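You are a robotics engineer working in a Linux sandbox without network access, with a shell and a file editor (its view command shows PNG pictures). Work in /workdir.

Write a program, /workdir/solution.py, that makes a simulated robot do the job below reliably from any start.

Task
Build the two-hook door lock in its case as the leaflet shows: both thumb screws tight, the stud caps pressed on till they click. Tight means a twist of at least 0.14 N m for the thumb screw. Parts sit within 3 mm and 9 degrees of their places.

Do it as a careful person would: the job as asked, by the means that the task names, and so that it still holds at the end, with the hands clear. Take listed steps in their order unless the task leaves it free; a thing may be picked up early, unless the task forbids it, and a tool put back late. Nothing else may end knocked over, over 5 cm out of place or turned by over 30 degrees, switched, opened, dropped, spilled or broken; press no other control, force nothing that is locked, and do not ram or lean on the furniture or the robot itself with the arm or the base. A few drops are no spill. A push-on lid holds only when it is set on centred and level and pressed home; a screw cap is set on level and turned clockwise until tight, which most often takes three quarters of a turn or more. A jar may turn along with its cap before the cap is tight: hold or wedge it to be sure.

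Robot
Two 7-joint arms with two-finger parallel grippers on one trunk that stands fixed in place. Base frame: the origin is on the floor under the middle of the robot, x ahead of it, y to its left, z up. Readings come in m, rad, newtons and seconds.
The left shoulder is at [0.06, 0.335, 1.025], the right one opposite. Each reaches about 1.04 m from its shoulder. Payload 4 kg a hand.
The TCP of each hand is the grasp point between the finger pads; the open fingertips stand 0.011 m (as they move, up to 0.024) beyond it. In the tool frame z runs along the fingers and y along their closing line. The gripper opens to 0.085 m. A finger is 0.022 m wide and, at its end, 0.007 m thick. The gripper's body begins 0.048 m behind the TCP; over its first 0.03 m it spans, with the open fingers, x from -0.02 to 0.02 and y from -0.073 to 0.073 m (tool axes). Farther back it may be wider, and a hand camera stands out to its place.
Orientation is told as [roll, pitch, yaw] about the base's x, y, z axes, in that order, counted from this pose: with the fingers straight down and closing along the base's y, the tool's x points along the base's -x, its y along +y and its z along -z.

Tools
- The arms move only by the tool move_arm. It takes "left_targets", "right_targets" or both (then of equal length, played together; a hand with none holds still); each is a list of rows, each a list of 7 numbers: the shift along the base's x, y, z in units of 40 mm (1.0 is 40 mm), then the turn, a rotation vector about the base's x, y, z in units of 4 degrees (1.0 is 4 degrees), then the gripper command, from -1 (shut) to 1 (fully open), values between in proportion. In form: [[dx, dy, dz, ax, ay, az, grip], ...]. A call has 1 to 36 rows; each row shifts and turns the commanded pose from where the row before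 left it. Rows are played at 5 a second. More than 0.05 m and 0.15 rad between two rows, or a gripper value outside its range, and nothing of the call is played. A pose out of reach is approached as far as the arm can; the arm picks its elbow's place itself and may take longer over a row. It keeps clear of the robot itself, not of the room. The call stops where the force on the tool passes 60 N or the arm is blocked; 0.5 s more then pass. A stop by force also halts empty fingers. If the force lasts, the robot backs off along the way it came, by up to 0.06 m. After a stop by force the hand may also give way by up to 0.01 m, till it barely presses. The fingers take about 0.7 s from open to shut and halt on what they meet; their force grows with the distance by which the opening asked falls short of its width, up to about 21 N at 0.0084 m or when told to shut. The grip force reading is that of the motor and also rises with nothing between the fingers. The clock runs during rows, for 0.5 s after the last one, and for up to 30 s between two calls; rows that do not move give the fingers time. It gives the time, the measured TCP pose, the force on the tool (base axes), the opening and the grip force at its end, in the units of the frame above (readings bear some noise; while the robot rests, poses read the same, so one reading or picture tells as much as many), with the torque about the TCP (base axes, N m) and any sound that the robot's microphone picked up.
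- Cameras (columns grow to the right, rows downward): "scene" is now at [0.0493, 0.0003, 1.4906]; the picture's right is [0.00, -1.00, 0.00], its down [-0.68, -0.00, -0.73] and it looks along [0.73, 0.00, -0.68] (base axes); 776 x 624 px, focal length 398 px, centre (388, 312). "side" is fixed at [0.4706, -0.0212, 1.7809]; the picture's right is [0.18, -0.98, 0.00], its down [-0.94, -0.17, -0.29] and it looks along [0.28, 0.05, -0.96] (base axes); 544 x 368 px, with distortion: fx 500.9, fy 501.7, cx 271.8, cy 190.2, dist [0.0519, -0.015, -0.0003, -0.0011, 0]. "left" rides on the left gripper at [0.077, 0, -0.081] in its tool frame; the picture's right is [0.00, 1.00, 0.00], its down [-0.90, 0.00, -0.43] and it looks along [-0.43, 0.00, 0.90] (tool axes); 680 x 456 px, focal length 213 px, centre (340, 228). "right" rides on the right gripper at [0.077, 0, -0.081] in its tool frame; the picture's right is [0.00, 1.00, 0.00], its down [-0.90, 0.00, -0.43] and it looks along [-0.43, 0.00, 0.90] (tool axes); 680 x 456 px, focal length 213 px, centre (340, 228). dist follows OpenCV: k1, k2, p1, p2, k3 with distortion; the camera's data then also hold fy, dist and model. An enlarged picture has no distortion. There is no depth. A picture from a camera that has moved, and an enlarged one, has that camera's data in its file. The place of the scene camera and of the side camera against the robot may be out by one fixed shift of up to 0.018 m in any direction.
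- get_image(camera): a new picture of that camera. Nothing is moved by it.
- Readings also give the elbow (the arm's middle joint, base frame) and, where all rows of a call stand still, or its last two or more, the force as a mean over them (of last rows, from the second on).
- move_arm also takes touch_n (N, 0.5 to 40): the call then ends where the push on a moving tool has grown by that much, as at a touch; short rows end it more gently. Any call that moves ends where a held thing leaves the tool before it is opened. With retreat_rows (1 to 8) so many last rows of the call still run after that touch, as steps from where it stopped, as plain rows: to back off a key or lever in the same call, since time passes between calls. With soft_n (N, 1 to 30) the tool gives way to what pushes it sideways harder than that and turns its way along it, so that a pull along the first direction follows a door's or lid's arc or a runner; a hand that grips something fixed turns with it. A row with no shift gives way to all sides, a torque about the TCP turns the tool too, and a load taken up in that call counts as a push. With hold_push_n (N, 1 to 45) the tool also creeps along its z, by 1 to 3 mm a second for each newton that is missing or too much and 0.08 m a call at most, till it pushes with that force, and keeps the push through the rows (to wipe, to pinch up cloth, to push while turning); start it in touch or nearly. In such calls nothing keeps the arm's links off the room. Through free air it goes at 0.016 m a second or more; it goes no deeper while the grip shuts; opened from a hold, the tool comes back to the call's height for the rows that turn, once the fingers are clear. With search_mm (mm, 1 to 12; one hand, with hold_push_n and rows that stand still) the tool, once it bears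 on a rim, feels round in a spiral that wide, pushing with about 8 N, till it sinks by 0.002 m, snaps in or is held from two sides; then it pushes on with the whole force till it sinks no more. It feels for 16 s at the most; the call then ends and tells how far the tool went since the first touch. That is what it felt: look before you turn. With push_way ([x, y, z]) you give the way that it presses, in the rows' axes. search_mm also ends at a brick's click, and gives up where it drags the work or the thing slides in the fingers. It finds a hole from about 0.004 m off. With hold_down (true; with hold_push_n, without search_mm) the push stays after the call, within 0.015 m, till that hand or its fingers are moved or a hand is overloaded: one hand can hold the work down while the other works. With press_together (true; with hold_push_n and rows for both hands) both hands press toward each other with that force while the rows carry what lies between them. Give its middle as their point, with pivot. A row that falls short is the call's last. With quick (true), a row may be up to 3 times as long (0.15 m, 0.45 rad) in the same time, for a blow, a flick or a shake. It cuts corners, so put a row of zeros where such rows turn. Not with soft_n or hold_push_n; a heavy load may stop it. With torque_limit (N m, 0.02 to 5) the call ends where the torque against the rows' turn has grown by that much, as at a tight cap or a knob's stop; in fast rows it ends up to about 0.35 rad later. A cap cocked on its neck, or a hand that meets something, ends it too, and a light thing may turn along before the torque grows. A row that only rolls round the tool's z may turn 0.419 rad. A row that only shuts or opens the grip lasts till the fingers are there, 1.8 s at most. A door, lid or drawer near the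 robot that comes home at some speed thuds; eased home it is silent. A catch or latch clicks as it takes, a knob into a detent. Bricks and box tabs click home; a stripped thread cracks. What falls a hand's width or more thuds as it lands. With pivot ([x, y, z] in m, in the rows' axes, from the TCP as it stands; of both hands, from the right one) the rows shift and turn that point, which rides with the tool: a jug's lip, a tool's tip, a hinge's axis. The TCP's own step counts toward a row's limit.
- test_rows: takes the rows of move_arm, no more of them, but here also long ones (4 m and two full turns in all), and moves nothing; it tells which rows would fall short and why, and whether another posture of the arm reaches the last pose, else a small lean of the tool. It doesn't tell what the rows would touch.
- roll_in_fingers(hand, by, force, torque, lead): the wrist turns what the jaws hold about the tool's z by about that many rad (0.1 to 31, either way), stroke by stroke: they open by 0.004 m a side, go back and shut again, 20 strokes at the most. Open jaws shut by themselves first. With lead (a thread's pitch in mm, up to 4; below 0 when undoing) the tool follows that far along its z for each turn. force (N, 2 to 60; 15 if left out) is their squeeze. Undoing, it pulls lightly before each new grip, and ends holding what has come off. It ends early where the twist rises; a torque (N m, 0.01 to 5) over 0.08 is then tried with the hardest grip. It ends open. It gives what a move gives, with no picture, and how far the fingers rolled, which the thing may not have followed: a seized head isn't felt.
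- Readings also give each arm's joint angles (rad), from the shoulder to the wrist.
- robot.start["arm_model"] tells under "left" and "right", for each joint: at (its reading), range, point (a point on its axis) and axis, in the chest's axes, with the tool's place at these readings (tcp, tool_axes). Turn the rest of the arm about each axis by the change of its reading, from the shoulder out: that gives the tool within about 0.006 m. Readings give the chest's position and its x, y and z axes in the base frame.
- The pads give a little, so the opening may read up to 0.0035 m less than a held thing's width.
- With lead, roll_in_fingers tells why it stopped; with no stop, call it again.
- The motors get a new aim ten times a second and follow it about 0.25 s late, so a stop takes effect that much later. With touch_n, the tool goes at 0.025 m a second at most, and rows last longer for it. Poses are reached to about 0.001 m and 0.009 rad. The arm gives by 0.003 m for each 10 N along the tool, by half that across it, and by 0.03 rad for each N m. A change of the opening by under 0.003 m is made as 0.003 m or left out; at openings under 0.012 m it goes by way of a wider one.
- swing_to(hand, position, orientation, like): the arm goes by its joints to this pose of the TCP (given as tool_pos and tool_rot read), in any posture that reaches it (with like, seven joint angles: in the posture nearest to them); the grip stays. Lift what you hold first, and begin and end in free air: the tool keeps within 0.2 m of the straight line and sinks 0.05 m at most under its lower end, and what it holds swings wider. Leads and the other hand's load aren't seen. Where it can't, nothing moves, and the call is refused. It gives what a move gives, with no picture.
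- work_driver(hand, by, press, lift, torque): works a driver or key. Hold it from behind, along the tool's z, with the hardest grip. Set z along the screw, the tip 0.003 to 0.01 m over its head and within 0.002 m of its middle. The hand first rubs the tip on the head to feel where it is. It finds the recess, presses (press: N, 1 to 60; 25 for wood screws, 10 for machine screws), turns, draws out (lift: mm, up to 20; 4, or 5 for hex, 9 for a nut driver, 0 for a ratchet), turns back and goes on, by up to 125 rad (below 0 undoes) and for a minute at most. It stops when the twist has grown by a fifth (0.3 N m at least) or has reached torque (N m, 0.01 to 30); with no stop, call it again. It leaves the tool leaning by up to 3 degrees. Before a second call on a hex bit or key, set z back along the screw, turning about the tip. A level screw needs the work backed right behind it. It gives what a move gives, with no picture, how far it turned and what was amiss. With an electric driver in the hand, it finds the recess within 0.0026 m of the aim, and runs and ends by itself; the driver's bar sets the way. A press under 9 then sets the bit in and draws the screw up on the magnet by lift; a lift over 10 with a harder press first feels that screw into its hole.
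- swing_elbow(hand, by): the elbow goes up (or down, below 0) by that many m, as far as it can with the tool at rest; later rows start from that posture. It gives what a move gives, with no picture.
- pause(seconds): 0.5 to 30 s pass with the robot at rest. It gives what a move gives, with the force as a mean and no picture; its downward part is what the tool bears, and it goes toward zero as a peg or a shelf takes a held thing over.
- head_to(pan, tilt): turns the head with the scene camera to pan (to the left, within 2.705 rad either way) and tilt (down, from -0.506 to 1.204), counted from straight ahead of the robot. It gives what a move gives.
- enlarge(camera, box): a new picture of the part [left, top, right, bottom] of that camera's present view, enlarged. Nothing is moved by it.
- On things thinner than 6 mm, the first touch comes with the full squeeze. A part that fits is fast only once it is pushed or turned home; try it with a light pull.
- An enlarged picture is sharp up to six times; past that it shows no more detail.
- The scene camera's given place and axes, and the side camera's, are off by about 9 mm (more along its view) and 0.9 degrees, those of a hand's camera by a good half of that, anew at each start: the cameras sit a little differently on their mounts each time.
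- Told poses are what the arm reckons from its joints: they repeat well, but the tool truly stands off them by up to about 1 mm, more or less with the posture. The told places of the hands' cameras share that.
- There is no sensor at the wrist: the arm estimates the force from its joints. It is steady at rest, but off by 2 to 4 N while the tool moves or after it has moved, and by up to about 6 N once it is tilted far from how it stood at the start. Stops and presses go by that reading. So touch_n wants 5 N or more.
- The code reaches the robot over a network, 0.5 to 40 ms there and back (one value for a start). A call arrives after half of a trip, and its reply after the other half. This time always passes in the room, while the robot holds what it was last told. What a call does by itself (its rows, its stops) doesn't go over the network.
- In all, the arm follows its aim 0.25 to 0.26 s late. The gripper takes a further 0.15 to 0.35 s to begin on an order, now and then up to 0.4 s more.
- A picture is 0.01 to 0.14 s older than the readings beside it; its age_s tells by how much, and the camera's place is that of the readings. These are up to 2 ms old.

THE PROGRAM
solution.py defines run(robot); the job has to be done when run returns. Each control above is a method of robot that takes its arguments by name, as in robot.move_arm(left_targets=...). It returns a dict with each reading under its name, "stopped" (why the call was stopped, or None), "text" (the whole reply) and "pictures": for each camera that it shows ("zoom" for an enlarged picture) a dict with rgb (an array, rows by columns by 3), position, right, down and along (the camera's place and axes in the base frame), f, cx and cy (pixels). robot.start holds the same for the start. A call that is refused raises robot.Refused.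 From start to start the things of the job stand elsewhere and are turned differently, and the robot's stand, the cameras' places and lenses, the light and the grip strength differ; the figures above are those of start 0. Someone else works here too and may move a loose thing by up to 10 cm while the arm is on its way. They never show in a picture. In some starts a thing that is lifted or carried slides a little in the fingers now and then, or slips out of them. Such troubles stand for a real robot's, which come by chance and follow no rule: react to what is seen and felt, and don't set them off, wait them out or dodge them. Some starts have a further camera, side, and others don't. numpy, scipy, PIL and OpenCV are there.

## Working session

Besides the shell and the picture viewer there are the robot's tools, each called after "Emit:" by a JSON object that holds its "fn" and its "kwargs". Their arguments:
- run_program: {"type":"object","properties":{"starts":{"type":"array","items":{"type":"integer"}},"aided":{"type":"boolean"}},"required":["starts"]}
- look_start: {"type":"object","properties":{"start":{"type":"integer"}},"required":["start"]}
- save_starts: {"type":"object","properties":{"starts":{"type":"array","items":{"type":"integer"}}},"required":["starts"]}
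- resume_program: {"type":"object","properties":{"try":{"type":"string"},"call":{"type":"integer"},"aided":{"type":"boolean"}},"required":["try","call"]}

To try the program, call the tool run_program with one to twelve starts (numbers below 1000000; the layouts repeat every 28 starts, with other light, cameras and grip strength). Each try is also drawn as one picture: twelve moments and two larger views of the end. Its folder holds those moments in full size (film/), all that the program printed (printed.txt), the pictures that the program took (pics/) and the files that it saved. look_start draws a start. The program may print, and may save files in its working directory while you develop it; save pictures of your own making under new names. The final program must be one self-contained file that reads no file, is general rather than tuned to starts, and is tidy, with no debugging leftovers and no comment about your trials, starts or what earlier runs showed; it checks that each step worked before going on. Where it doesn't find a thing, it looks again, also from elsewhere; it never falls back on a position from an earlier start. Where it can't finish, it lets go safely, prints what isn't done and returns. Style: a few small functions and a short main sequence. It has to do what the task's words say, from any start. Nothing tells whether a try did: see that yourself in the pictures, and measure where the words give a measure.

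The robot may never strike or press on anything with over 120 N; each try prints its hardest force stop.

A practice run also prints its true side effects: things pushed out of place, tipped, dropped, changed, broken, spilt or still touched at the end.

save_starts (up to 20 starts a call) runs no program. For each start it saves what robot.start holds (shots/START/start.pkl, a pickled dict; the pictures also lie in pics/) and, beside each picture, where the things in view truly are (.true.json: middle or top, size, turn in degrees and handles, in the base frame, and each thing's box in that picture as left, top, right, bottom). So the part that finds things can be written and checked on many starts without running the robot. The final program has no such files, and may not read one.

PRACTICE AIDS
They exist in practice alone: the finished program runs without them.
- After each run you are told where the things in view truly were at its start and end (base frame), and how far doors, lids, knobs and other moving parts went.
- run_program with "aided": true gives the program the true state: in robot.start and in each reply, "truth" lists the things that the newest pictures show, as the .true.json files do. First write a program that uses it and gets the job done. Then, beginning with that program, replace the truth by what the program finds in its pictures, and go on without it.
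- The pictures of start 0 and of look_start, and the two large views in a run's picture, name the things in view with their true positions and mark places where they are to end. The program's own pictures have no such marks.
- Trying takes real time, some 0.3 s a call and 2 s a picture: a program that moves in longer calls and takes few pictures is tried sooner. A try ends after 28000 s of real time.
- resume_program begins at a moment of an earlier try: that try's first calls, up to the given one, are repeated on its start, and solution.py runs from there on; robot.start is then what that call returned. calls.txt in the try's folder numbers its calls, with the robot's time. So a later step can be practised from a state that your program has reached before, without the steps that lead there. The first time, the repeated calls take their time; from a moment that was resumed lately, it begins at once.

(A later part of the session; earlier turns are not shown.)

```bash
cd /workdir && cat src/60_bench.py
```

```text
# ---------------------------------------------------------------- looking at things and moving them

OUTLOOKS = ((660, 110, 370), (705, 190, 420), (620, 40, 300))
TURNING_LANE = (580.0, 660.0)
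# The likely shifts and turns of a held part in the tool's axes: gripped firmly, after a slide, after a long one.
SLIDES = (((0.7, 0.3, 0.2), (0.3, 0.3, 1)), ((3, 0.3, 3), (0.5, 6, 2)), ((6, 0.3, 6), (0.5, 15, 4)))


@dataclass
class Load:
    """A held thing, its pose in the tool's frame, and the width at which it is gripped."""
    thing: Thing
    held: np.ndarray
    width: float


def missing(things):
    return [kind for kind in KINDS.values() for _ in range(kind.count - sum(thing.kind is kind for thing in things))]


def other_rests(thing):
    """All the ways in which a thing might lie on the table where it is."""
    kind, middle = thing.kind, thing.middle
    return [pose((*middle[:2], TABLE), yaw) @ pose(apply(rest, kind.shape.middle) * (-1, -1, 0)) @ rest
            for rest in kind.rests for yaw in kind.yaws(rest, 20)]


def credit(shape, found, view):
    """The evidence for a fit, of which little is left where the table shows inside its outline."""
    bareness = contour(shape, found.pose, view).bareness(0.5, 70) if found.evidence > 0 else 1.0
    return found.evidence * (1 - bareness) ** 6 * marking(shape, found.pose, view)


def fit_held(shape, guess, pinch, view, doubt):
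    """The fit of a held part; a slide is believed where it suits the view better by doubt. A long part may also swivel."""
    def swivelled(angle):
        T = pose(pinch[:3, 3], rot=turn(angle * guess[:3, 2])) @ pose(-pinch[:3, 3]) @ guess
        for wide in (1.0, 0.4):
            rival = fit(shape, T, wide * freedom(T, (4, 1, 8), (4, 8, 5), pinch), [view])
            T = rival.pose
        return rival

    fits = [fit(shape, guess, freedom(guess, shifts, turns, pinch), [view]) for shifts, turns in SLIDES]
    found = fits[np.argmax([rival.support - k * doubt for k, rival in enumerate(fits)])]
    if found.support < 0.7 and shape.radius > 30:
        rival = best_fit(map(swivelled, range(-40, 41, 8)))
        return rival if rival.support > found.support + 0.1 else found
    return found


def locate_in_hand(hand, doubt=0.08):
    """Finds how a held thing sits in the fingers."""
    load = hand.load
    if abs(hand.opening - load.width) > 3:
        hand.load = Load(load.thing, load.held, hand.opening) if hand.opening > 2 else None
        raise Trouble(f"the {load.thing.kind.name} slipped in the fingers")
    shape, guess = load.thing.kind.shape, hand.tool @ load.held
    view, pinch = hand.look(apply(guess, shape.corners)), hand.tool @ pose((0, 0, fingertip(load.width) - 5))
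    load.held = inv(hand.tool) @ fit_held(shape, guess, pinch, view, doubt).pose


class Bench:
    """The two hands, the table, the known things on it, the site of the lock, and of each kind the one handled last."""

    def __init__(self, robot):
        self.hands = [Hand(robot, "left", 1), Hand(robot, "right", -1)]
        self.things, self.table, self.site, self.handled, self.surveys = [], None, None, {}, 0

    @property
    def lock(self):
        return [thing for thing in self.things if thing.seat is not None]

    @property
    def loose(self):
        return [thing for thing in self.things if thing.seat is None]

    def whole_lock(self):
        """The lock as far as it is built, as one thing."""
        kind = Kind("lock", 1, "grey", 360)
        kind.shape = Assembly([(thing.kind.shape, inv(self.site) @ thing.pose) for thing in self.lock])
        return Thing(kind, self.site)

    def vacancies(self, kind):
        """Where the seats are that still wait for parts of a kind."""
        seats = [self.site @ pose(seat) for name, *seat in LEAFLET if name == kind.name]
        return seats[sum(thing.kind is kind for thing in self.lock):]

    def note_lock_at(self, place, yaw):
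        site = pose((*place[:2], TABLE), yaw)
        for thing in self.lock:
            thing.pose = site @ inv(self.site) @ thing.pose
        self.site = site

    def obstacles(self, *but):
        return np.concatenate([thing.skin for thing in self.things if thing not in but] + [self.table.backdrop])

    def neighbours(self, thing):
        return [other.body for other in self.things if other is not thing and
                norm(other.middle - thing.middle) < other.kind.shape.radius + thing.kind.shape.radius + 20]

    def overlapping(self, thing):
        """The other things that reach over or under a thing."""
        return [other for other in self.things
                if other is not thing and cdist(thing.skin[::3, :2], other.skin[::3, :2]).min() < 2]

    def taken(self, but=None):
        """Clouds of points on the other things and on the lock's site."""
        site = [] if self.site is None else [apply(self.site, SITE)]
        return [thing.skin for thing in self.things if thing is not but] + site

    def use(self, hand):
        """Gets the other hand out of the way."""
        for other in self.hands:
            if other is not hand and norm(offset(other.tool, other.home)[:3]) > 20:
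                self.travel(other, other.home)
        return hand

    def travel(self, hand, goal, *onward):
        """Takes a hand and its load over everything to a goal, turning well off the leaflet, and straight on from there."""
        change = hand.stance(goal) - hand.stance(hand.tool)
        if norm(change[:2]) < 8 and norm(change[3:]) < 5:
            return hand.move(raised(goal, max(0, -change[2])), goal, *onward)
        load = [apply(hand.load.held, hand.load.thing.kind.shape.corners)] if hand.load else []
        corners = np.concatenate([*load, *(list(itertools.product(*box.T)) for box in gripper_boxes(hand.opening))])
        ceiling = 12 + max([TABLE + 45] + [thing.corners[:, 2].max() for thing in self.things])

        def over(T, near=0.0, far=np.inf, spare=0.0):
            lift = max(0, ceiling + spare - apply(T, corners)[:, 2].min())
            return pose((np.clip(T[0, 3], near, far) - T[0, 3], 0, lift)) @ T

        near, far = TURNING_LANE
        if abs(hand.wrist_turn(goal) - hand.wrist_turn(hand.tool)) > 40:
            upright = over(tool_pose(*hand.stance(hand.tool)[:4]), near, far, 0 if hand.load else 40)
            hand.move(over(hand.tool), over(hand.tool, far=far), upright)
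            hand.swing(hand.tool[:3, 3], hand.wrist_turn(goal))
        hand.move(over(hand.tool), over(hand.tool, far=far), over(goal, far=far), over(goal), goal, *onward)

    def view_from(self, hand, x, y, height):
        """A wide view down from a place over the table."""
        self.use(hand).asked = FULLY_OPEN
        hand.relevel(-hand.level)
        tool = tool_pose(0, 0, 0, 180, 15)
        self.travel(hand, pose((x, y, TABLE + height) - apply(tool, hand.mount[:3, 3])) @ tool)
        return hand.overlook()

    def scan_table(self):
        """Views of the whole table, from other places each time."""
        x, *sides = OUTLOOKS[self.surveys % len(OUTLOOKS)]
        self.surveys += 1
        return [Scan(self.view_from(hand, x, y * hand.sign, 360)) for hand in self.hands for y in sides]

    def take_stock(self, scans):
        """Brings the list of things up to date from the scans, and gives those that are new in it."""
        lock = self.lock
        whole = [self.whole_lock()] if lock else []
        known = [thing for thing in whole + self.loose
                 if thing.perched or thing.kind.name in ("rack", "stand") or still_there(thing, scans, self.things)]
        wanted = [thing.kind for thing in whole if thing not in known] + missing(lock + known)
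        table = self.table and Table(scans, self.things, self.table)
        found = find_things(scans, wanted, known, table) if wanted else []
        for thing, old in itertools.product(found, self.loose):
            if thing.kind is old.kind and thing.upright and old.upright and norm(thing.middle - old.middle) < 5:
                thing.fallen = old.fallen
        self.things = lock + [thing for thing in known + found if thing.kind.name in KINDS]
        for thing in found:
            if thing.kind.name == "lock" and norm(thing.pose[:, 3] - self.site[:, 3]) < 120:
                self.note_lock_at(thing.pose[:, 3], bearing(thing.pose[:, 0]))
        self.table = Table(scans, self.things, table)
        for hand in self.hands:
            hand.bound = max(OWN_HALF_WIDTH, self.table.half_width(hand.sign) - 60)
        return found

    def recall(self, earlier):
        """Takes things that were not seen again to be where they were, as a fallen part may hide them."""
        last = list(self.handled.values())[-1:]
        for old in earlier:
            near = [thing.kind for thing in self.things if norm(thing.middle - old.middle) < 20]
            if old.kind in missing(self.things) and old.kind not in near and old not in last:
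                old.fallen = True
                self.things.append(old)

    def survey(self, afresh=False):
        """Looks over the table till every thing is found, and takes a close look at those that have moved.

        A lost part, which may lie on others, comes first, and is also searched for where it was last and in the lock.
        Each round asks for less evidence."""
        if afresh:
            self.things = self.lock
        for rigour, sides in ((1.0, ()), (0.7, (70, -70)), (0.35, ())):
            earlier, found = self.loose, self.take_stock(self.scan_table())
            for kind in dict.fromkeys([*reversed(self.handled), *KINDS.values()]):
                self.recall(earlier)
                for thing in found:
                    if thing.kind is kind and thing.fallen and kind.grips:
                        self.examine(thing, rigour)
                if kind in self.handled:
                    for spot in [apply(self.site, side * X) for side in sides] or [self.handled[kind].middle]:
                        if kind in missing(self.things):
                            self.search_near(kind, spot, rigour)
            if not missing(self.things):
                return

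    def examine(self, thing, rigour):
        """Sees from close by how a thing lies that may have fallen. If it is not there it is forgotten."""
        plan = not self.overlapping(thing) and best_plan(self.hands, thing, [thing.pose], [0], self.obstacles(thing))
        if not plan or self.locate(self.approach(thing, plan), thing) < 0.15 + 0.3 * rigour:
            self.things.remove(thing)
            self.search_near(thing.kind, thing.middle, rigour, [thing.pose])

    def search_near(self, kind, spot, rigour, guesses=()):
        """Looks from three sides for a part that may have fallen onto or between other things near a spot."""
        hand, (x, y) = self.hands[int(spot[1] < 0)], np.clip(spot[:2], (575, -420), (720, 420))
        views = [self.view_from(hand, x + ahead, y + aside, 230) for ahead, aside in ((-35, -55), (-35, 55), (45, 0))]
        if self.lock:
            lock = self.whole_lock()
            found = fit(*lock.body, freedom(lock.pose, (2, 2, 0), (0, 0, 1.5)), views)
            if found.support > 0.42:
                self.note_lock_at(found.pose[:, 3], bearing(found.pose[:, 0]))
            guesses = [*guesses, *self.vacancies(kind)]
        found, gain = search(kind, spot[:2], views, self.things, guesses)
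        if gain > 11 * rigour * kind.shape.radius and self.table.bears(apply(found, kind.shape.middle)):
            thing = Thing(kind, kind.settled(found), fallen=True)
            if self.overlapping(thing) or norm(apply(found, kind.shape.corners) - thing.corners, axis=1).max() > 4:
                thing.pose, thing.perched = found, True
            self.things.append(thing)

    def locate(self, hand, thing):
        """Finds a thing again from close by, however it lies if it may have fallen, and tells how well that fits."""
        def near(guess):
            turns = (2 * aloft, 2 * aloft, 1.5 if shape.radius > 60 and not doubtful else 5)
            sinking = 3 if racked else 1.3 * thing.perched
            return fit(shape, guess, freedom(guess, (2.5, 2.5, sinking), turns, pose(apply(guess, shape.middle))), [view], others)

        shape, others = thing.kind.shape, self.neighbours(thing)
        racked, doubtful = thing.kind.name in RACKED and not thing.perched, thing.fallen and not thing.perched
        aloft, view = racked or thing.perched, hand.look(thing.corners, 20 if doubtful else 12)
        yaws = range(0, 180, 15) if thing.kind.name == "cylinder" and thing.upright else (0,)
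        found = best_fit(near(thing.pose @ pose(yaw=yaw)) for yaw in yaws)
        if doubtful:
            rival = max(map(near, other_rests(thing)), key=lambda rival: credit(shape, rival, view))
            found = rival if credit(shape, rival, view) > 1.1 * credit(shape, found, view) else found
        off_rack = racked and found.pose[2, 3] < TABLE + 3.5
        thing.pose = pose((*found.pose[:2, 3], TABLE), bearing(found.pose[:, 0])) if off_rack else found.pose
        return found.support

    def locate_lock(self, hand, seat, others=()):
        """Finds the lock again, and the hand's height over it, as they are at a seat."""
        lock, focus = self.whole_lock(), seat[:3, 3]
        view = hand.look(lock.corners, 5)
        for wide, least in ((1, 0.42), (3, 0.3)):
            found = fit(*lock.body, freedom(lock.pose, (2 * wide, 2 * wide, 1), (0.3, 0.3, wide)), [view], others)
            if found.support > least:
                there, yaw = apply(found.pose, focus), bearing(found.pose[:, 0])
                hand.relevel(TABLE + focus[2] - there[2])
                return self.note_lock_at(there - turn((0, 0, yaw)) @ focus, yaw)
        raise Trouble("the lock is not where it was")

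    def approach(self, thing, plan, close=False):
        """Brings a plan's hand, with open fingers, to where it sees its grasp, or on along the fingers to just over it."""
        self.use(plan.hand).asked = min(FULLY_OPEN, plan.opening)
        grasp = thing.pose @ plan.tool
        self.travel(plan.hand, raised(short_of(grasp, 38), 7), *[short_of(grasp, 10)] * close)
        return plan.hand

    def reach_down(self, hand, grasp, deeper=0.0):
        """Lowers the open fingers to a grasp, and deeper if they can, and tells whether they got there.

        Where the table is near and within their reach they touch it first, which gives the true height."""
        hand.trim(short_of(grasp, 10), (0.6, 0.6, 2, 0.6, 0.6, 0.8))
        gap, inward = tip_height(grasp, hand.opening), np.r_[7 * grasp[:3, 2], 0, 0, 0]
        rest = hand.tool[2, 3] + inward[2] - grasp[2, 3]
        if gap > 14 or overreach(raised(grasp, -gap), gripper_boxes(hand.opening), self.obstacles(), 0.5) > -2:
            return not hand.feel(rest + deeper, 3, inward) or hand.tool[2, 3] < grasp[2, 3] + 1.5
        touched = hand.feel(rest + gap + 9, 2, inward)
        error = tip_height(hand.tool, hand.opening)
        if not touched or error > 2.5:
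            return False
        hand.relevel(-error)
        return not hand.play([np.r_[Z * max(gap - deeper, 1), 0, 0, 0], STILL])

    def grip(self, thing, plan):
        """Grips a thing from just over it and lifts it. A hold that fails is liked less from then on."""
        hand, grasp, width = plan.hand, thing.pose @ plan.tool, plan.hold.grip.width
        reached = self.reach_down(hand, grasp, 2.0 * thing.perched)
        self.things.remove(thing)
        if reached:
            hand.open_to(0)
        if abs(hand.opening - width) > 2.5:
            plan.hold.cost += 3
            raise Trouble(f"the fingers did not close on the {thing.kind.name}")
        thing.perched = False
        hand.load = Load(thing, pose((inv(hand.tool) @ grasp)[:3, 3] * (1, 0, 1)) @ inv(plan.tool), width)
        hand.move(raised(hand.tool, 36), stride=12)

    def pick(self, thing, goals, extra):
        """Looks at a thing from close by and takes it up so that it can go to one of the goals."""
        self.handled.pop(thing.kind, None)
        self.handled[thing.kind], up = thing, thing.pose[2, :3]
        plan = best_plan(self.hands, thing, goals, extra, self.obstacles(thing))
        if plan is None:
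            self.pull_out(thing)
            raise Trouble(f"the {thing.kind.name} could not be taken as it lay")
        hand = self.approach(thing, plan)
        if self.locate(hand, thing) < 0.2:
            self.things.remove(thing)
        if thing not in self.things or up @ thing.pose[2, :3] < 0.9:
            raise Trouble(f"the {thing.kind.name} is not as it was")
        plan = best_plan([hand], thing, goals, extra, self.obstacles(thing)) or plan
        self.approach(thing, plan, close=True)
        self.grip(thing, plan)
        return plan

    def pull_out(self, thing):
        """Takes a part anyhow, though it may turn in the fingers, and lays it on a free spot, to be found anew."""
        rough = self.handled[thing.kind] = as_it_lies(thing)
        spots, extra = clear_spots(self.table, rough.kind, rough.kind.rests[0], self.taken(thing), 800)
        plan = best_plan(self.hands, rough, spots, extra + spots[:, 0, 3] / 40, self.obstacles(thing))
        if plan is None:
            raise Trouble(f"no hand can take the {thing.kind.name}")
        hand, goal = self.approach(rough, plan, close=True), spots[plan.goal] @ plan.tool
        if self.reach_down(hand, rough.pose @ plan.tool, 2.0 * thing.perched):
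            hand.open_to(plan.hold.grip.width)
            hand.close_in()
        self.things.remove(thing)
        if hand.opening > 2 and not hand.asked:
            hand.load = Load(rough, inv(plan.tool), hand.opening)
            hand.move(raised(hand.tool, 36), stride=12)
            self.travel(hand, raised(goal, 40))
            hand.feel(44)
            hand.load = None
            hand.open_to(plan.opening)
        hand.let_go()

    def lower(self, hand, spot):
        """Lowers a held thing onto a spot till it touches, and tells by how much it misses the spot then."""
        load = hand.load
        self.travel(hand, raised(spot, 45) @ inv(load.held))
        locate_in_hand(hand)
        goal = spot @ inv(load.held)
        goal = raised(goal, max(0, -tip_height(goal, load.width)))
        hand.move(raised(goal, 12), stride=15)
        hand.feel(17)
        return (hand.tool - goal)[:3, 3]

    def set_down(self, hand, spot):
        """Sets a held thing down on the table. A long one may sag, and touch early."""
        thing, miss = hand.load.thing, self.lower(hand, spot)
        if miss[2] > 3 + thing.kind.shape.radius / 18:
            self.table.top[self.table.cells(thing.skin)] = False
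            raise Trouble(f"something is in the way of the {thing.kind.name}")
        thing.pose = thing.kind.settled(pose(miss * (1, 1, 0)) @ spot)
        self.things.append(thing)
        hand.let_go()

    def shift(self, thing, spots, extra):
        """Takes a thing to one of some spots on the table."""
        plan = self.pick(thing, spots, extra)
        self.set_down(plan.hand, spots[plan.goal])

    def stopovers(self, thing, goal):
        lock = np.concatenate([other.skin for other in self.lock] + [self.table.backdrop])
        return stopovers(self.hands, self.table, thing, self.taken(thing), goal, lock)

    def put_aside(self, thing):
        """Takes a loose part to a free spot from which it can go to its seat later, or the case to its site."""
        seats = self.vacancies(thing.kind)
        self.shift(thing, *(self.stopovers(thing, seats[0]) if seats else ([self.site], [0])))

    def make_room(self, thing):
        """Puts the nearest loose part aside if it is such parts that keep the hands from a thing, and tells whether it did."""
        gaps = {other: cdist(other.skin[::5], thing.skin[::5]).min() for other in self.loose
                if other is not thing and other.kind.grips}
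        near = [other for other in gaps if gaps[other] < 70]
        crowded = near and best_plan(self.hands, thing, [thing.pose], [0], self.obstacles(thing, *near))
        if crowded:
            self.put_aside(min(near, key=gaps.get))
        return crowded

    def unstack(self):
        """Puts aside what has fallen onto the lock or onto other parts, the topmost first."""
        for thing in sorted(self.loose, key=lambda thing: -thing.skin[:, 2].mean()) if self.handled else ():
            if thing.perched and any(other.kind.grips for other in self.overlapping(thing)):
                self.put_aside(thing)

    def free_hands(self):
        """Sets down what a hand still holds, to be found anew, and lifts the hands off the work."""
        for hand in self.hands:
            if hand.load:
                kind, grasp = hand.load.thing.kind, inv(hand.load.held)
                groups = [clear_spots(self.table, kind, rest, self.taken()) for rest in kind.rests]
                spots, costs = map(np.concatenate, zip(*groups))
                costs += np.minimum(hand.strain(spots @ grasp), 50) + norm((spots - hand.tool)[:, :2, 3], axis=1) / 100
                self.lower(hand, spots[costs.argmin()])
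            if hand.load or hand.tool[2, 3] < TABLE + 100:
                hand.let_go()
```

```bash
cd /workdir && cat dev/harness.py; cat src/00_head.py src/22_kinds.py
```

```text
import pickle as _pk, json as _js, glob as _gl, os as _os, time as _tm, sys, traceback
np.set_printoptions(suppress=True,linewidth=200,precision=2)
_N=[0]
def start_no(): return int(_os.getcwd().split('start')[-1].split('_')[0])
_vinit=View.__init__
def _vinit2(s,rgb,*a): _vinit(s,rgb,*a); s.jpg=cv2.imencode('.jpg',(rgb*.7).clip(0,255).astype(np.uint8),[1,95])[1]
View.__init__=_vinit2
def overlay(v,items,tag,others=()):
    im=v.smooth[:,:,::-1].clip(0,255).astype(np.uint8).copy()
    for shape,T in items:
        c=contour(shape,T,v,others,spacing=5,most=900)
        for u,o in zip(v.project(c.points),c.outline): cv2.circle(im,tuple(np.round(u*16).astype(int)),12,(255,0,255) if o else (255,200,0),-1,cv2.LINE_AA,4)
    cv2.putText(im,tag,(4,16),0,.55,(0,0,255),2); cv2.imwrite(f'o{_N[0]:03d}.jpg',im)
def sp(T): return f"{T[:3,3].round(1)} {turn_vector(T).round(1)}"
_LOG=open('log.txt','w'); _T=[0]; _CALLS=[0]; _B=[None]; _R=[None]
def log(*a): _flush(); print(f'{_T[0]:.0f}s c{_CALLS[0]} o{_N[0]}',*a,file=_LOG,flush=True)
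class _Robot:
    def __init__(s,r): s._r=r; s.start=r.start; s.Refused=r.Refused
    def __getattr__(s,n):
        f=getattr(s._r,n)
        def g(**a):
            _flush(); _CALLS[0]+=1
            r=f(**a)
            if 'time_s' in r:
                _T[0]=r['time_s']; _R[0]=r
                if _T[0]>2700: raise RuntimeError('practice time cap')
                if _B[0] and hasattr(_B[0],'hands') and -1e3*r['right_elbow'][1]>_B[0].hands[1].bound+10: log('  ELBOW',r['right_elbow'],_B[0].hands[1].bound)
            if n not in('enlarge','get_image'):
                extra=[l for l in r['text'].splitlines() if not l.startswith(('left_','right_','time_s','chest','head')) and 'joints allow' not in l and not l.startswith(('hardest press','stops so far')) and n!='swing_elbow' and 'changed by as much as was asked' not in l and not('touch_n' in a and 'touch' in l)]
                if extra: log('  text:',n,' | '.join(extra)[:300])
            return r
        return g
def _name(shape): return [(_name(s),T) for s,T in shape.bodies] if isinstance(shape,Assembly) else [k for k,s in SHAPES.items() if s is shape][0]
def _dumpview(v): return dict(rgb=v.jpg,f=v.f,centre=v.centre,camera=v.camera,tool=v.tool,boxes=v.boxes)
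_fit=fit; _PEND=[]
def _flush():
    if not _PEND: return
    P=_PEND[:]; _PEND.clear(); who,shape,guess,spread,v,others,f=max(P,key=lambda p:p[-1].support if len(P)<14 else p[-1].evidence); _N[0]+=1
    name=_name(shape); short=name if isinstance(name,str) else 'lock'
    overlay(v,[(shape,f.pose)],f'{_N[0]} {who} {short} {f.support:.2f}',others)
    _pk.dump(dict(name=name,who=who,guess=guess,spread=spread,found=f.pose,others=[(_name(o),T) for o,T in others],**_dumpview(v)),open(f'f{_N[0]:03d}.pkl','wb'))
    show=P if len(P)<4 else [P[0],(who,shape,P[0][2],spread,v,others,f)]
    fr=v.tool[:3,:3].T if who=='locate_in_hand' else np.eye(3)
    log('   fit',who,short,' | '.join(f'{p[-1].support:.2f} {(offset(p[-1].pose,p[2]).reshape(2,3)@fr.T).ravel().round(1)}' for p in show))
def fit(shape,guess,spread,views,others=()):
    f=_fit(shape,guess,spread,views,others); fr=sys._getframe(1)
    while fr.f_code.co_name.startswith('<') or fr.f_code.co_name in('near','best_fit'): fr=fr.f_back
    if shape is OPEN_FINGERS:
        if len(views)==3: log('   gauge',f'{f.support:.2f}')
    elif views[0].size[0]==680: _PEND.append((fr.f_code.co_name,shape,guess,spread,views[0],others,f))
    return f
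def _wrap(owner,name,before=None,after=None):
    g=globals(); old=getattr(owner,name) if owner else g[name]
    def new(*a,**k):
        if before: before(*a,**k)
        r=old(*a,**k)
        if after: after(r,*a,**k)
        return r
    setattr(owner,name,new) if owner else g.__setitem__(name,new)
_GOAL=[None]
def _rel(h):
    o=offset(h.tool,_GOAL[0]).reshape(2,3); return (o@(_B[0].site[:3,:3] if _B[0].site is not None else np.eye(3))).ravel().round(1)
_wrap(Bench,'pick',lambda b,t,*a:log('PICK',t.kind.name,sp(t.pose)),lambda p,b,t,goals,e:log('  picked',p.hand.side,p.hold.grip.width,f'open {p.hand.opening:.1f} cost {p.cost:.1f} stance',p.hand.stance(p.hand.tool).round(),'goal',sp(goals[p.goal])))
_wrap(Bench,'reach_down',lambda b,h,g,*a:setattr(h,'lv0',h.level),lambda r,b,h,g,*a:log('   reach',r,f'level {h.lv0:.1f}->{h.level:.1f} gap {tip_height(g,h.opening):.1f} off',offset(h.tool,g).round(1)))
_wrap(Bench,'lower',lambda b,h,s:log('  SETDOWN',h.load.thing.kind.name,sp(s)),lambda r,b,h,s:log('   lowered',r.round(1)))
_wrap(None,'press_home',lambda h,g:(_GOAL.__setitem__(0,g),log('   touch',h.load.thing.kind.name,_rel(h),f'level {h.level:.1f}')),lambda r,h,g:log('   pressed',r,_rel(h),_R[0][h.side+'_force']))
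_wrap(None,'inspect',None,lambda r,b,h,t,s,**k:log('  VERIFY',t.kind.name,f'{r[0].support:.2f}',offset(inv(b.site)@r[0].pose,s).round(1),'level',offset(inv(b.site)@r[1],s)[[0,1,5]].round(1)))
def _rolled(r,h,control,**a):
    if control=='roll_in_fingers': log('   rolled',a['by'],a['torque'],h.tool[:3,3].round(1),r[h.side+'_moment'],r.get('truth') and 'T')
_wrap(Hand,'call',None,_rolled)
_SV=[0]
_wrap(Hand,'call',lambda h,c,**a:c=='swing_elbow' and log('   tuck',h.side,h.elbow.round()))
def _scanned(scans,b):
    _SV[0]+=1; _pk.dump(dict(views=[_dumpview(s.view) for s in scans],state=_state(b,0)),open(f's{_CALLS[0]:04d}.pkl','wb'))
_wrap(Bench,'scan_table',None,_scanned)
_wrap(None,'find_things',None,lambda r,s,w,k,t:log('SURVEY wanted',len(w) if len(w)>6 else [x.name for x in w],'found',len(r) if len(r)>6 else [(t.kind.name,sp(t.pose)) for t in r]))
_search=search
def search(kind,spot,views,things,guesses):
    t=_tm.process_time(); T,gain=_search(kind,spot,views,things,guesses); _flush(); _N[0]+=1
    _pk.dump(dict(kind=kind.name,spot=spot,views=[_dumpview(v) for v in views],state=_state(_B[0],0),guesses=list(guesses),found=T),open(f'q{_N[0]:03d}.pkl','wb'))
    log('SEARCH',kind.name,spot.round(),f'gain {gain/kind.shape.radius:.1f}',T is not None and (apply(T,kind.shape.middle).round(1),T[2,:3].round(2),round(bearing(T[:,0]))),f'{_tm.process_time()-t:.0f}s')
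    return T,gain
_wrap(Bench,'pull_out',lambda b,t:log('PULLOUT',t.kind.name,sp(t.pose)))
def _state(b,step):
    return dict(start=start_no(),time=_T[0],calls=_CALLS[0],step=step,hands=[{k:v for k,v in h.__dict__.items() if k not in('robot','load')} for h in b.hands],
        things=[dict(t.__dict__,kind=t.kind.name) for t in b.things],table=b.table.__dict__ if b.table else None,
        rest={k:v for k,v in b.__dict__.items() if k not in('hands','things','table','handled')})
def _restore(b,d):
    for h,x in zip(b.hands,d['hands']): h.__dict__.update(x)
    b.things=[Thing(**dict(t,kind=KINDS[t['kind']])) for t in d['things']]
    if d['table']: b.table=Table.__new__(Table); b.table.__dict__.update(d['table'])
    b.__dict__.update(d['rest']); _CALLS[0]=d['calls']; _T[0]=d['time']; _STEP[1]=d['step']
_STEP=[0,0]; _init=Bench.__init__
def _init2(self,robot):
    t=robot.start['time_s']; _B[0]=self
    if 'left_tool_pos' not in robot.start or 'chest position' not in robot.start: robot.start.update(robot.pause(seconds=.5))
    _init(self,robot)
    if t==0: return
    for f in sorted(_gl.glob(f'/workdir/runs/*_start{start_no()}*/ck_*.pkl'))[::-1]:
        d=_pk.load(open(f,'rb'))
        if 'step' in d and abs(d['time']-t)<.6 and np.allclose([h['tool'][:2,3] for h in d['hands']],[1000*np.array(robot.start[s+'_tool_pos'][:2]) for s in('left','right')],atol=.5): _restore(self,d); log('resumed',f); return
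    raise SystemExit('no checkpoint at %s'%t)
Bench.__init__=_init2
_persist=persist; _STOP=[999]
def persist(bench,step,*a):
    _STEP[0]+=1
    if _STEP[0]<_STEP[1]: return True
    if _STEP[0]>_STOP[0] and step is not withdraw: return False
    _pk.dump(_state(bench,_STEP[0]),open(f'ck_{_CALLS[0]:04d}.pkl','wb')); log('STEP',_STEP[0],step.__name__,*a[:1])
    return _persist(bench,step,*a)
_Trouble=Trouble.__init__
def _tr(self,*a): _Trouble(self,*a); log('TROUBLE',*a)
Trouble.__init__=_tr
_run=run
def run(robot):
    t=_tm.time()
    try: _run(_Robot(robot))
    except Exception: log(traceback.format_exc()); print('EXC',traceback.format_exc()[-300:])
_wrap(Hand,'open_to',None,lambda r,h,o:o==0 and not h.load and log(f'   shut {h.opening:.1f}'))
"""Builds the two-hook door lock. Lengths are in mm and angles in degrees unless a name says otherwise."""
import itertools
from dataclasses import dataclass
from functools import cache, cached_property

import cv2
import numpy as np
from numpy.lib.stride_tricks import sliding_window_view
from numpy.linalg import inv, norm
from scipy import ndimage
from scipy.optimize import linear_sum_assignment
from scipy.spatial.distance import cdist
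from scipy.spatial.transform import Rotation

VOXEL = 0.5
LOWER, UPPER = 0, -1
X, Y, Z = np.eye(3)
# ---------------------------------------------------------------- the kinds of parts, and the leaflet's steps

@dataclass(frozen=True)
class Grip:
    """Two opposite faces of a part: their distance, the bearing of the line between them (None for a round part),
    and their extent along the pads and in height. The pads' middle may be set off by shift to either side.
    All of that is told for the part as it stands, but for a roll about its y."""
    width: float
    across: float
    span: tuple
    heights: tuple
    shift: float = 6.0
    centre: tuple = (0, 0)
    cost: float = 0.0
    roll: float = 0.0


@dataclass(eq=False)
class Kind:
    """How many there are, their colour, the least turn that leaves one the same, how high over its seat one enters,
    its grips, its directions that may point down after a fall, and how far over its seat the fingers may have to stop."""
    name: str
    count: int
    tone: str
    period: int
    entry: float = 0.0
    grips: tuple = ()
    falls: tuple = ()
    drop: float = 0.0

    @cached_property
    def shape(self):
        return SHAPES[self.name]

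    def grounded(self, rot):
        """Its pose, so turned, on the plane z = 0."""
        return pose((0, 0, -(self.shape.edges[:, 0] @ rot[2]).min()), rot=rot)

    @cached_property
    def rests(self):
        """The poses in which it can lie, the upright one first."""
        return [self.grounded(righting(-unit(np.array(down, float)))) for down in (-Z, *self.falls)]

    def leans(self, rest):
        """The poses in which it may be let go to come down into a rest: tipped towards each rest that is less upright."""
        leans = [rest]
        for up in (rest[:3, :3] @ other[2, :3] for other in self.rests if other[2, 2] < rest[2, 2] - 0.01):
            tipped = [self.grounded(turn(by * unit(np.cross(up, Z))) @ rest[:3, :3]) for by in range(90)]
            rise = np.diff([apply(T, self.shape.centroid)[2] for T in tipped])
            balance = 5 + np.argmax(rise[5:] < 0)
            leans += [tipped[balance - 17]] if balance > 22 else []
        return leans

    def settled(self, T):
        """Where it comes to lie on the table when it is let go at T."""
        up = max((T[:3, :3] @ rest[2, :3] for rest in self.rests), key=lambda up: up[2])
        pivot = min(apply(T, self.shape.edges[:, 0]), key=lambda point: point[2])
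        return pose((*pivot[:2], TABLE), rot=righting(up)) @ pose(-pivot) @ T

    def yaws(self, rest, step):
        """The yaws that give it different looks in a rest."""
        return np.arange(0, self.period if abs(rest[2, 2]) > 0.999 else 360, step)


ROUND = 30
CRANK_PIN = Grip(5, None, (-1, 1), (9, 15), 7, (0, 17), 7)
KINDS = {kind.name: kind for kind in (
    Kind("case", 1, "grey", 360, 0, (Grip(62, 90, (-19, 19), (0, 3)),)),
    Kind("plunger", 1, "brass", 360, 3,
         (Grip(12, 0, (-17, 17), (0, 11), 7, (0, 2)), Grip(42, 90, (-2, 2), (0, 11), cost=2)), (X,)),
    Kind("detent", 1, "red", 180, 3, (Grip(16, 0, (-9, 9), (0, 13)), Grip(18, 90, (-8, 8), (0, 13))), (X, Y, Z)),
    Kind("guide", 2, "pale", 180, 18, (Grip(18, 0, (-4, 4), (0, 15), 9), Grip(8, 90, (-9, 9), (0, 15))), (X, Y)),
    Kind("hub", 1, "brass", 360, 6,
         (Grip(23.8, 0, (-2, 2), (0, 9)), Grip(34.8, 90, (-1, 1), (0, 9), 5, (0, 5.6), 1), CRANK_PIN),
         ((0, -0.28, 0.96),), 1.5),
    Kind("hook", 2, "grey", 360, 16.5,
         (Grip(22, 0, (-2, 2), (0, 9)), Grip(70, 93, (-2, 2), (0, 9), 5, (2, -12), 4), CRANK_PIN),
         ((0, -0.13, 0.99),), 2.5),
    Kind("bar", 1, "brass", 180, 8, (Grip(13, 90, (-40, 40), (0, 6), 8),)),
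    Kind("faceplate", 1, "grey", 360, 26,
         (Grip(4, 90, (-22, 22), (0, 18), 7, (0, -18)), *(Grip(20, 0, (-10, 10), (0, 12), 8, (92 * s, -2), 15) for s in BOTH)),
         (-Y,)),
    Kind("cover", 1, "grey", 360, 8,
         (Grip(58, 90, (-40, 40), (0, 3), 8), *(Grip(6, 14 * s, (-1, 1), (3, 25), 0, (62 * s, 16), 8) for s in BOTH)),
         drop=2.0),
    Kind("screw", 2, "brass", ROUND, 8, (Grip(19.8, None, (-1, 1), (12, 21)),), (X, Z, (0.84, 0, -0.54))),
    Kind("backplate", 1, "pale", 360, 25, (Grip(48, 90, (-40, 40), (0, 9), 12),)),
    Kind("spindle", 1, "black", 90, 30, (Grip(8, 0, (-4, 4), (22, 41), 8), Grip(8, 90, (-4, 4), (22, 41), 8)), (X,)),
    Kind("lever", 1, "black", 360, 13, (Grip(19, 90, (-1, 1), (0, 15)), Grip(40.5, 0, (-1, 1), (0, 15), 5, (10.75, 0), 2)),
         ((0.16, -0.99, 0), (0.16, 0.99, 0), Z)),
    Kind("cylinder", 1, "brass", 180, 9, (Grip(17, None, (-1, 1), (2, 21)),), (X, Z)),
    Kind("handle", 1, "pale", 180, 16,
         (Grip(14, 90, (-29, 29), (30, 41), 10), *(Grip(12.3, 0, (-6, 6), (9, 25), 14.5, (40.5 * s, 0), 9) for s in BOTH)),
         ((0, 1, 0.06),)),
    Kind("cap", 2, "black", ROUND, 8, (Grip(14, None, (-1, 1), (0, 10)),), (X, Z)),
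    Kind("rack", 1, "brass", 180), Kind("stand", 1, "brass", 180))}

# The parts in the leaflet's order, before and after the screws are tightened, each with its seat in the case's frame.
INSIDE = [("plunger", -29, -20, 3), ("detent", 29, -10.5, 3), ("guide", -32, 24, 3), ("guide", 32, 24, 3),
          ("hub", 0, -5, 3), ("hook", -58, -5, 3), ("hook", 58, -5, 3), ("bar", 0, 12, 12), ("faceplate", 0, -11, 3),
          ("cover", 0, 2, 21), ("screw", -96, 17, 16.2), ("screw", 96, 17, 16.2)]
OUTSIDE = [("backplate", 0, 5, 24), ("spindle", 0, -5, 3), ("lever", 0, -5, 33), ("cylinder", -32, -3, 24),
           ("handle", 0, 18, 33), ("cap", -62, 18, 41), ("cap", 62, 18, 41)]
LEAFLET = INSIDE + OUTSIDE
TIGHT_SCREW_HEIGHT = 12.0
# What a part goes onto or into, where that is not the case.
MATES = {"screw": "cover", "backplate": "cover", "spindle": "hub", "lever": "spindle", "cylinder": "backplate",
         "handle": "cover", "cap": "cover"}


@dataclass(eq=False)
class Thing:
    """A part where it is in the base frame, its seat once it is in the lock, whether it may have had a fall,
    and whether that has left it on top of others."""
    kind: Kind
    pose: np.ndarray
    seat: np.ndarray = None
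    fallen: bool = False
    perched: bool = False

    @property
    def body(self):
        return self.kind.shape, self.pose

    @property
    def middle(self):
        return apply(self.pose, self.kind.shape.middle)

    @property
    def corners(self):
        return apply(self.pose, self.kind.shape.corners)

    @property
    def skin(self):
        return apply(self.pose, self.kind.shape.skin)

    @property
    def upright(self):
        return self.pose[2, 2] > 0.98
```

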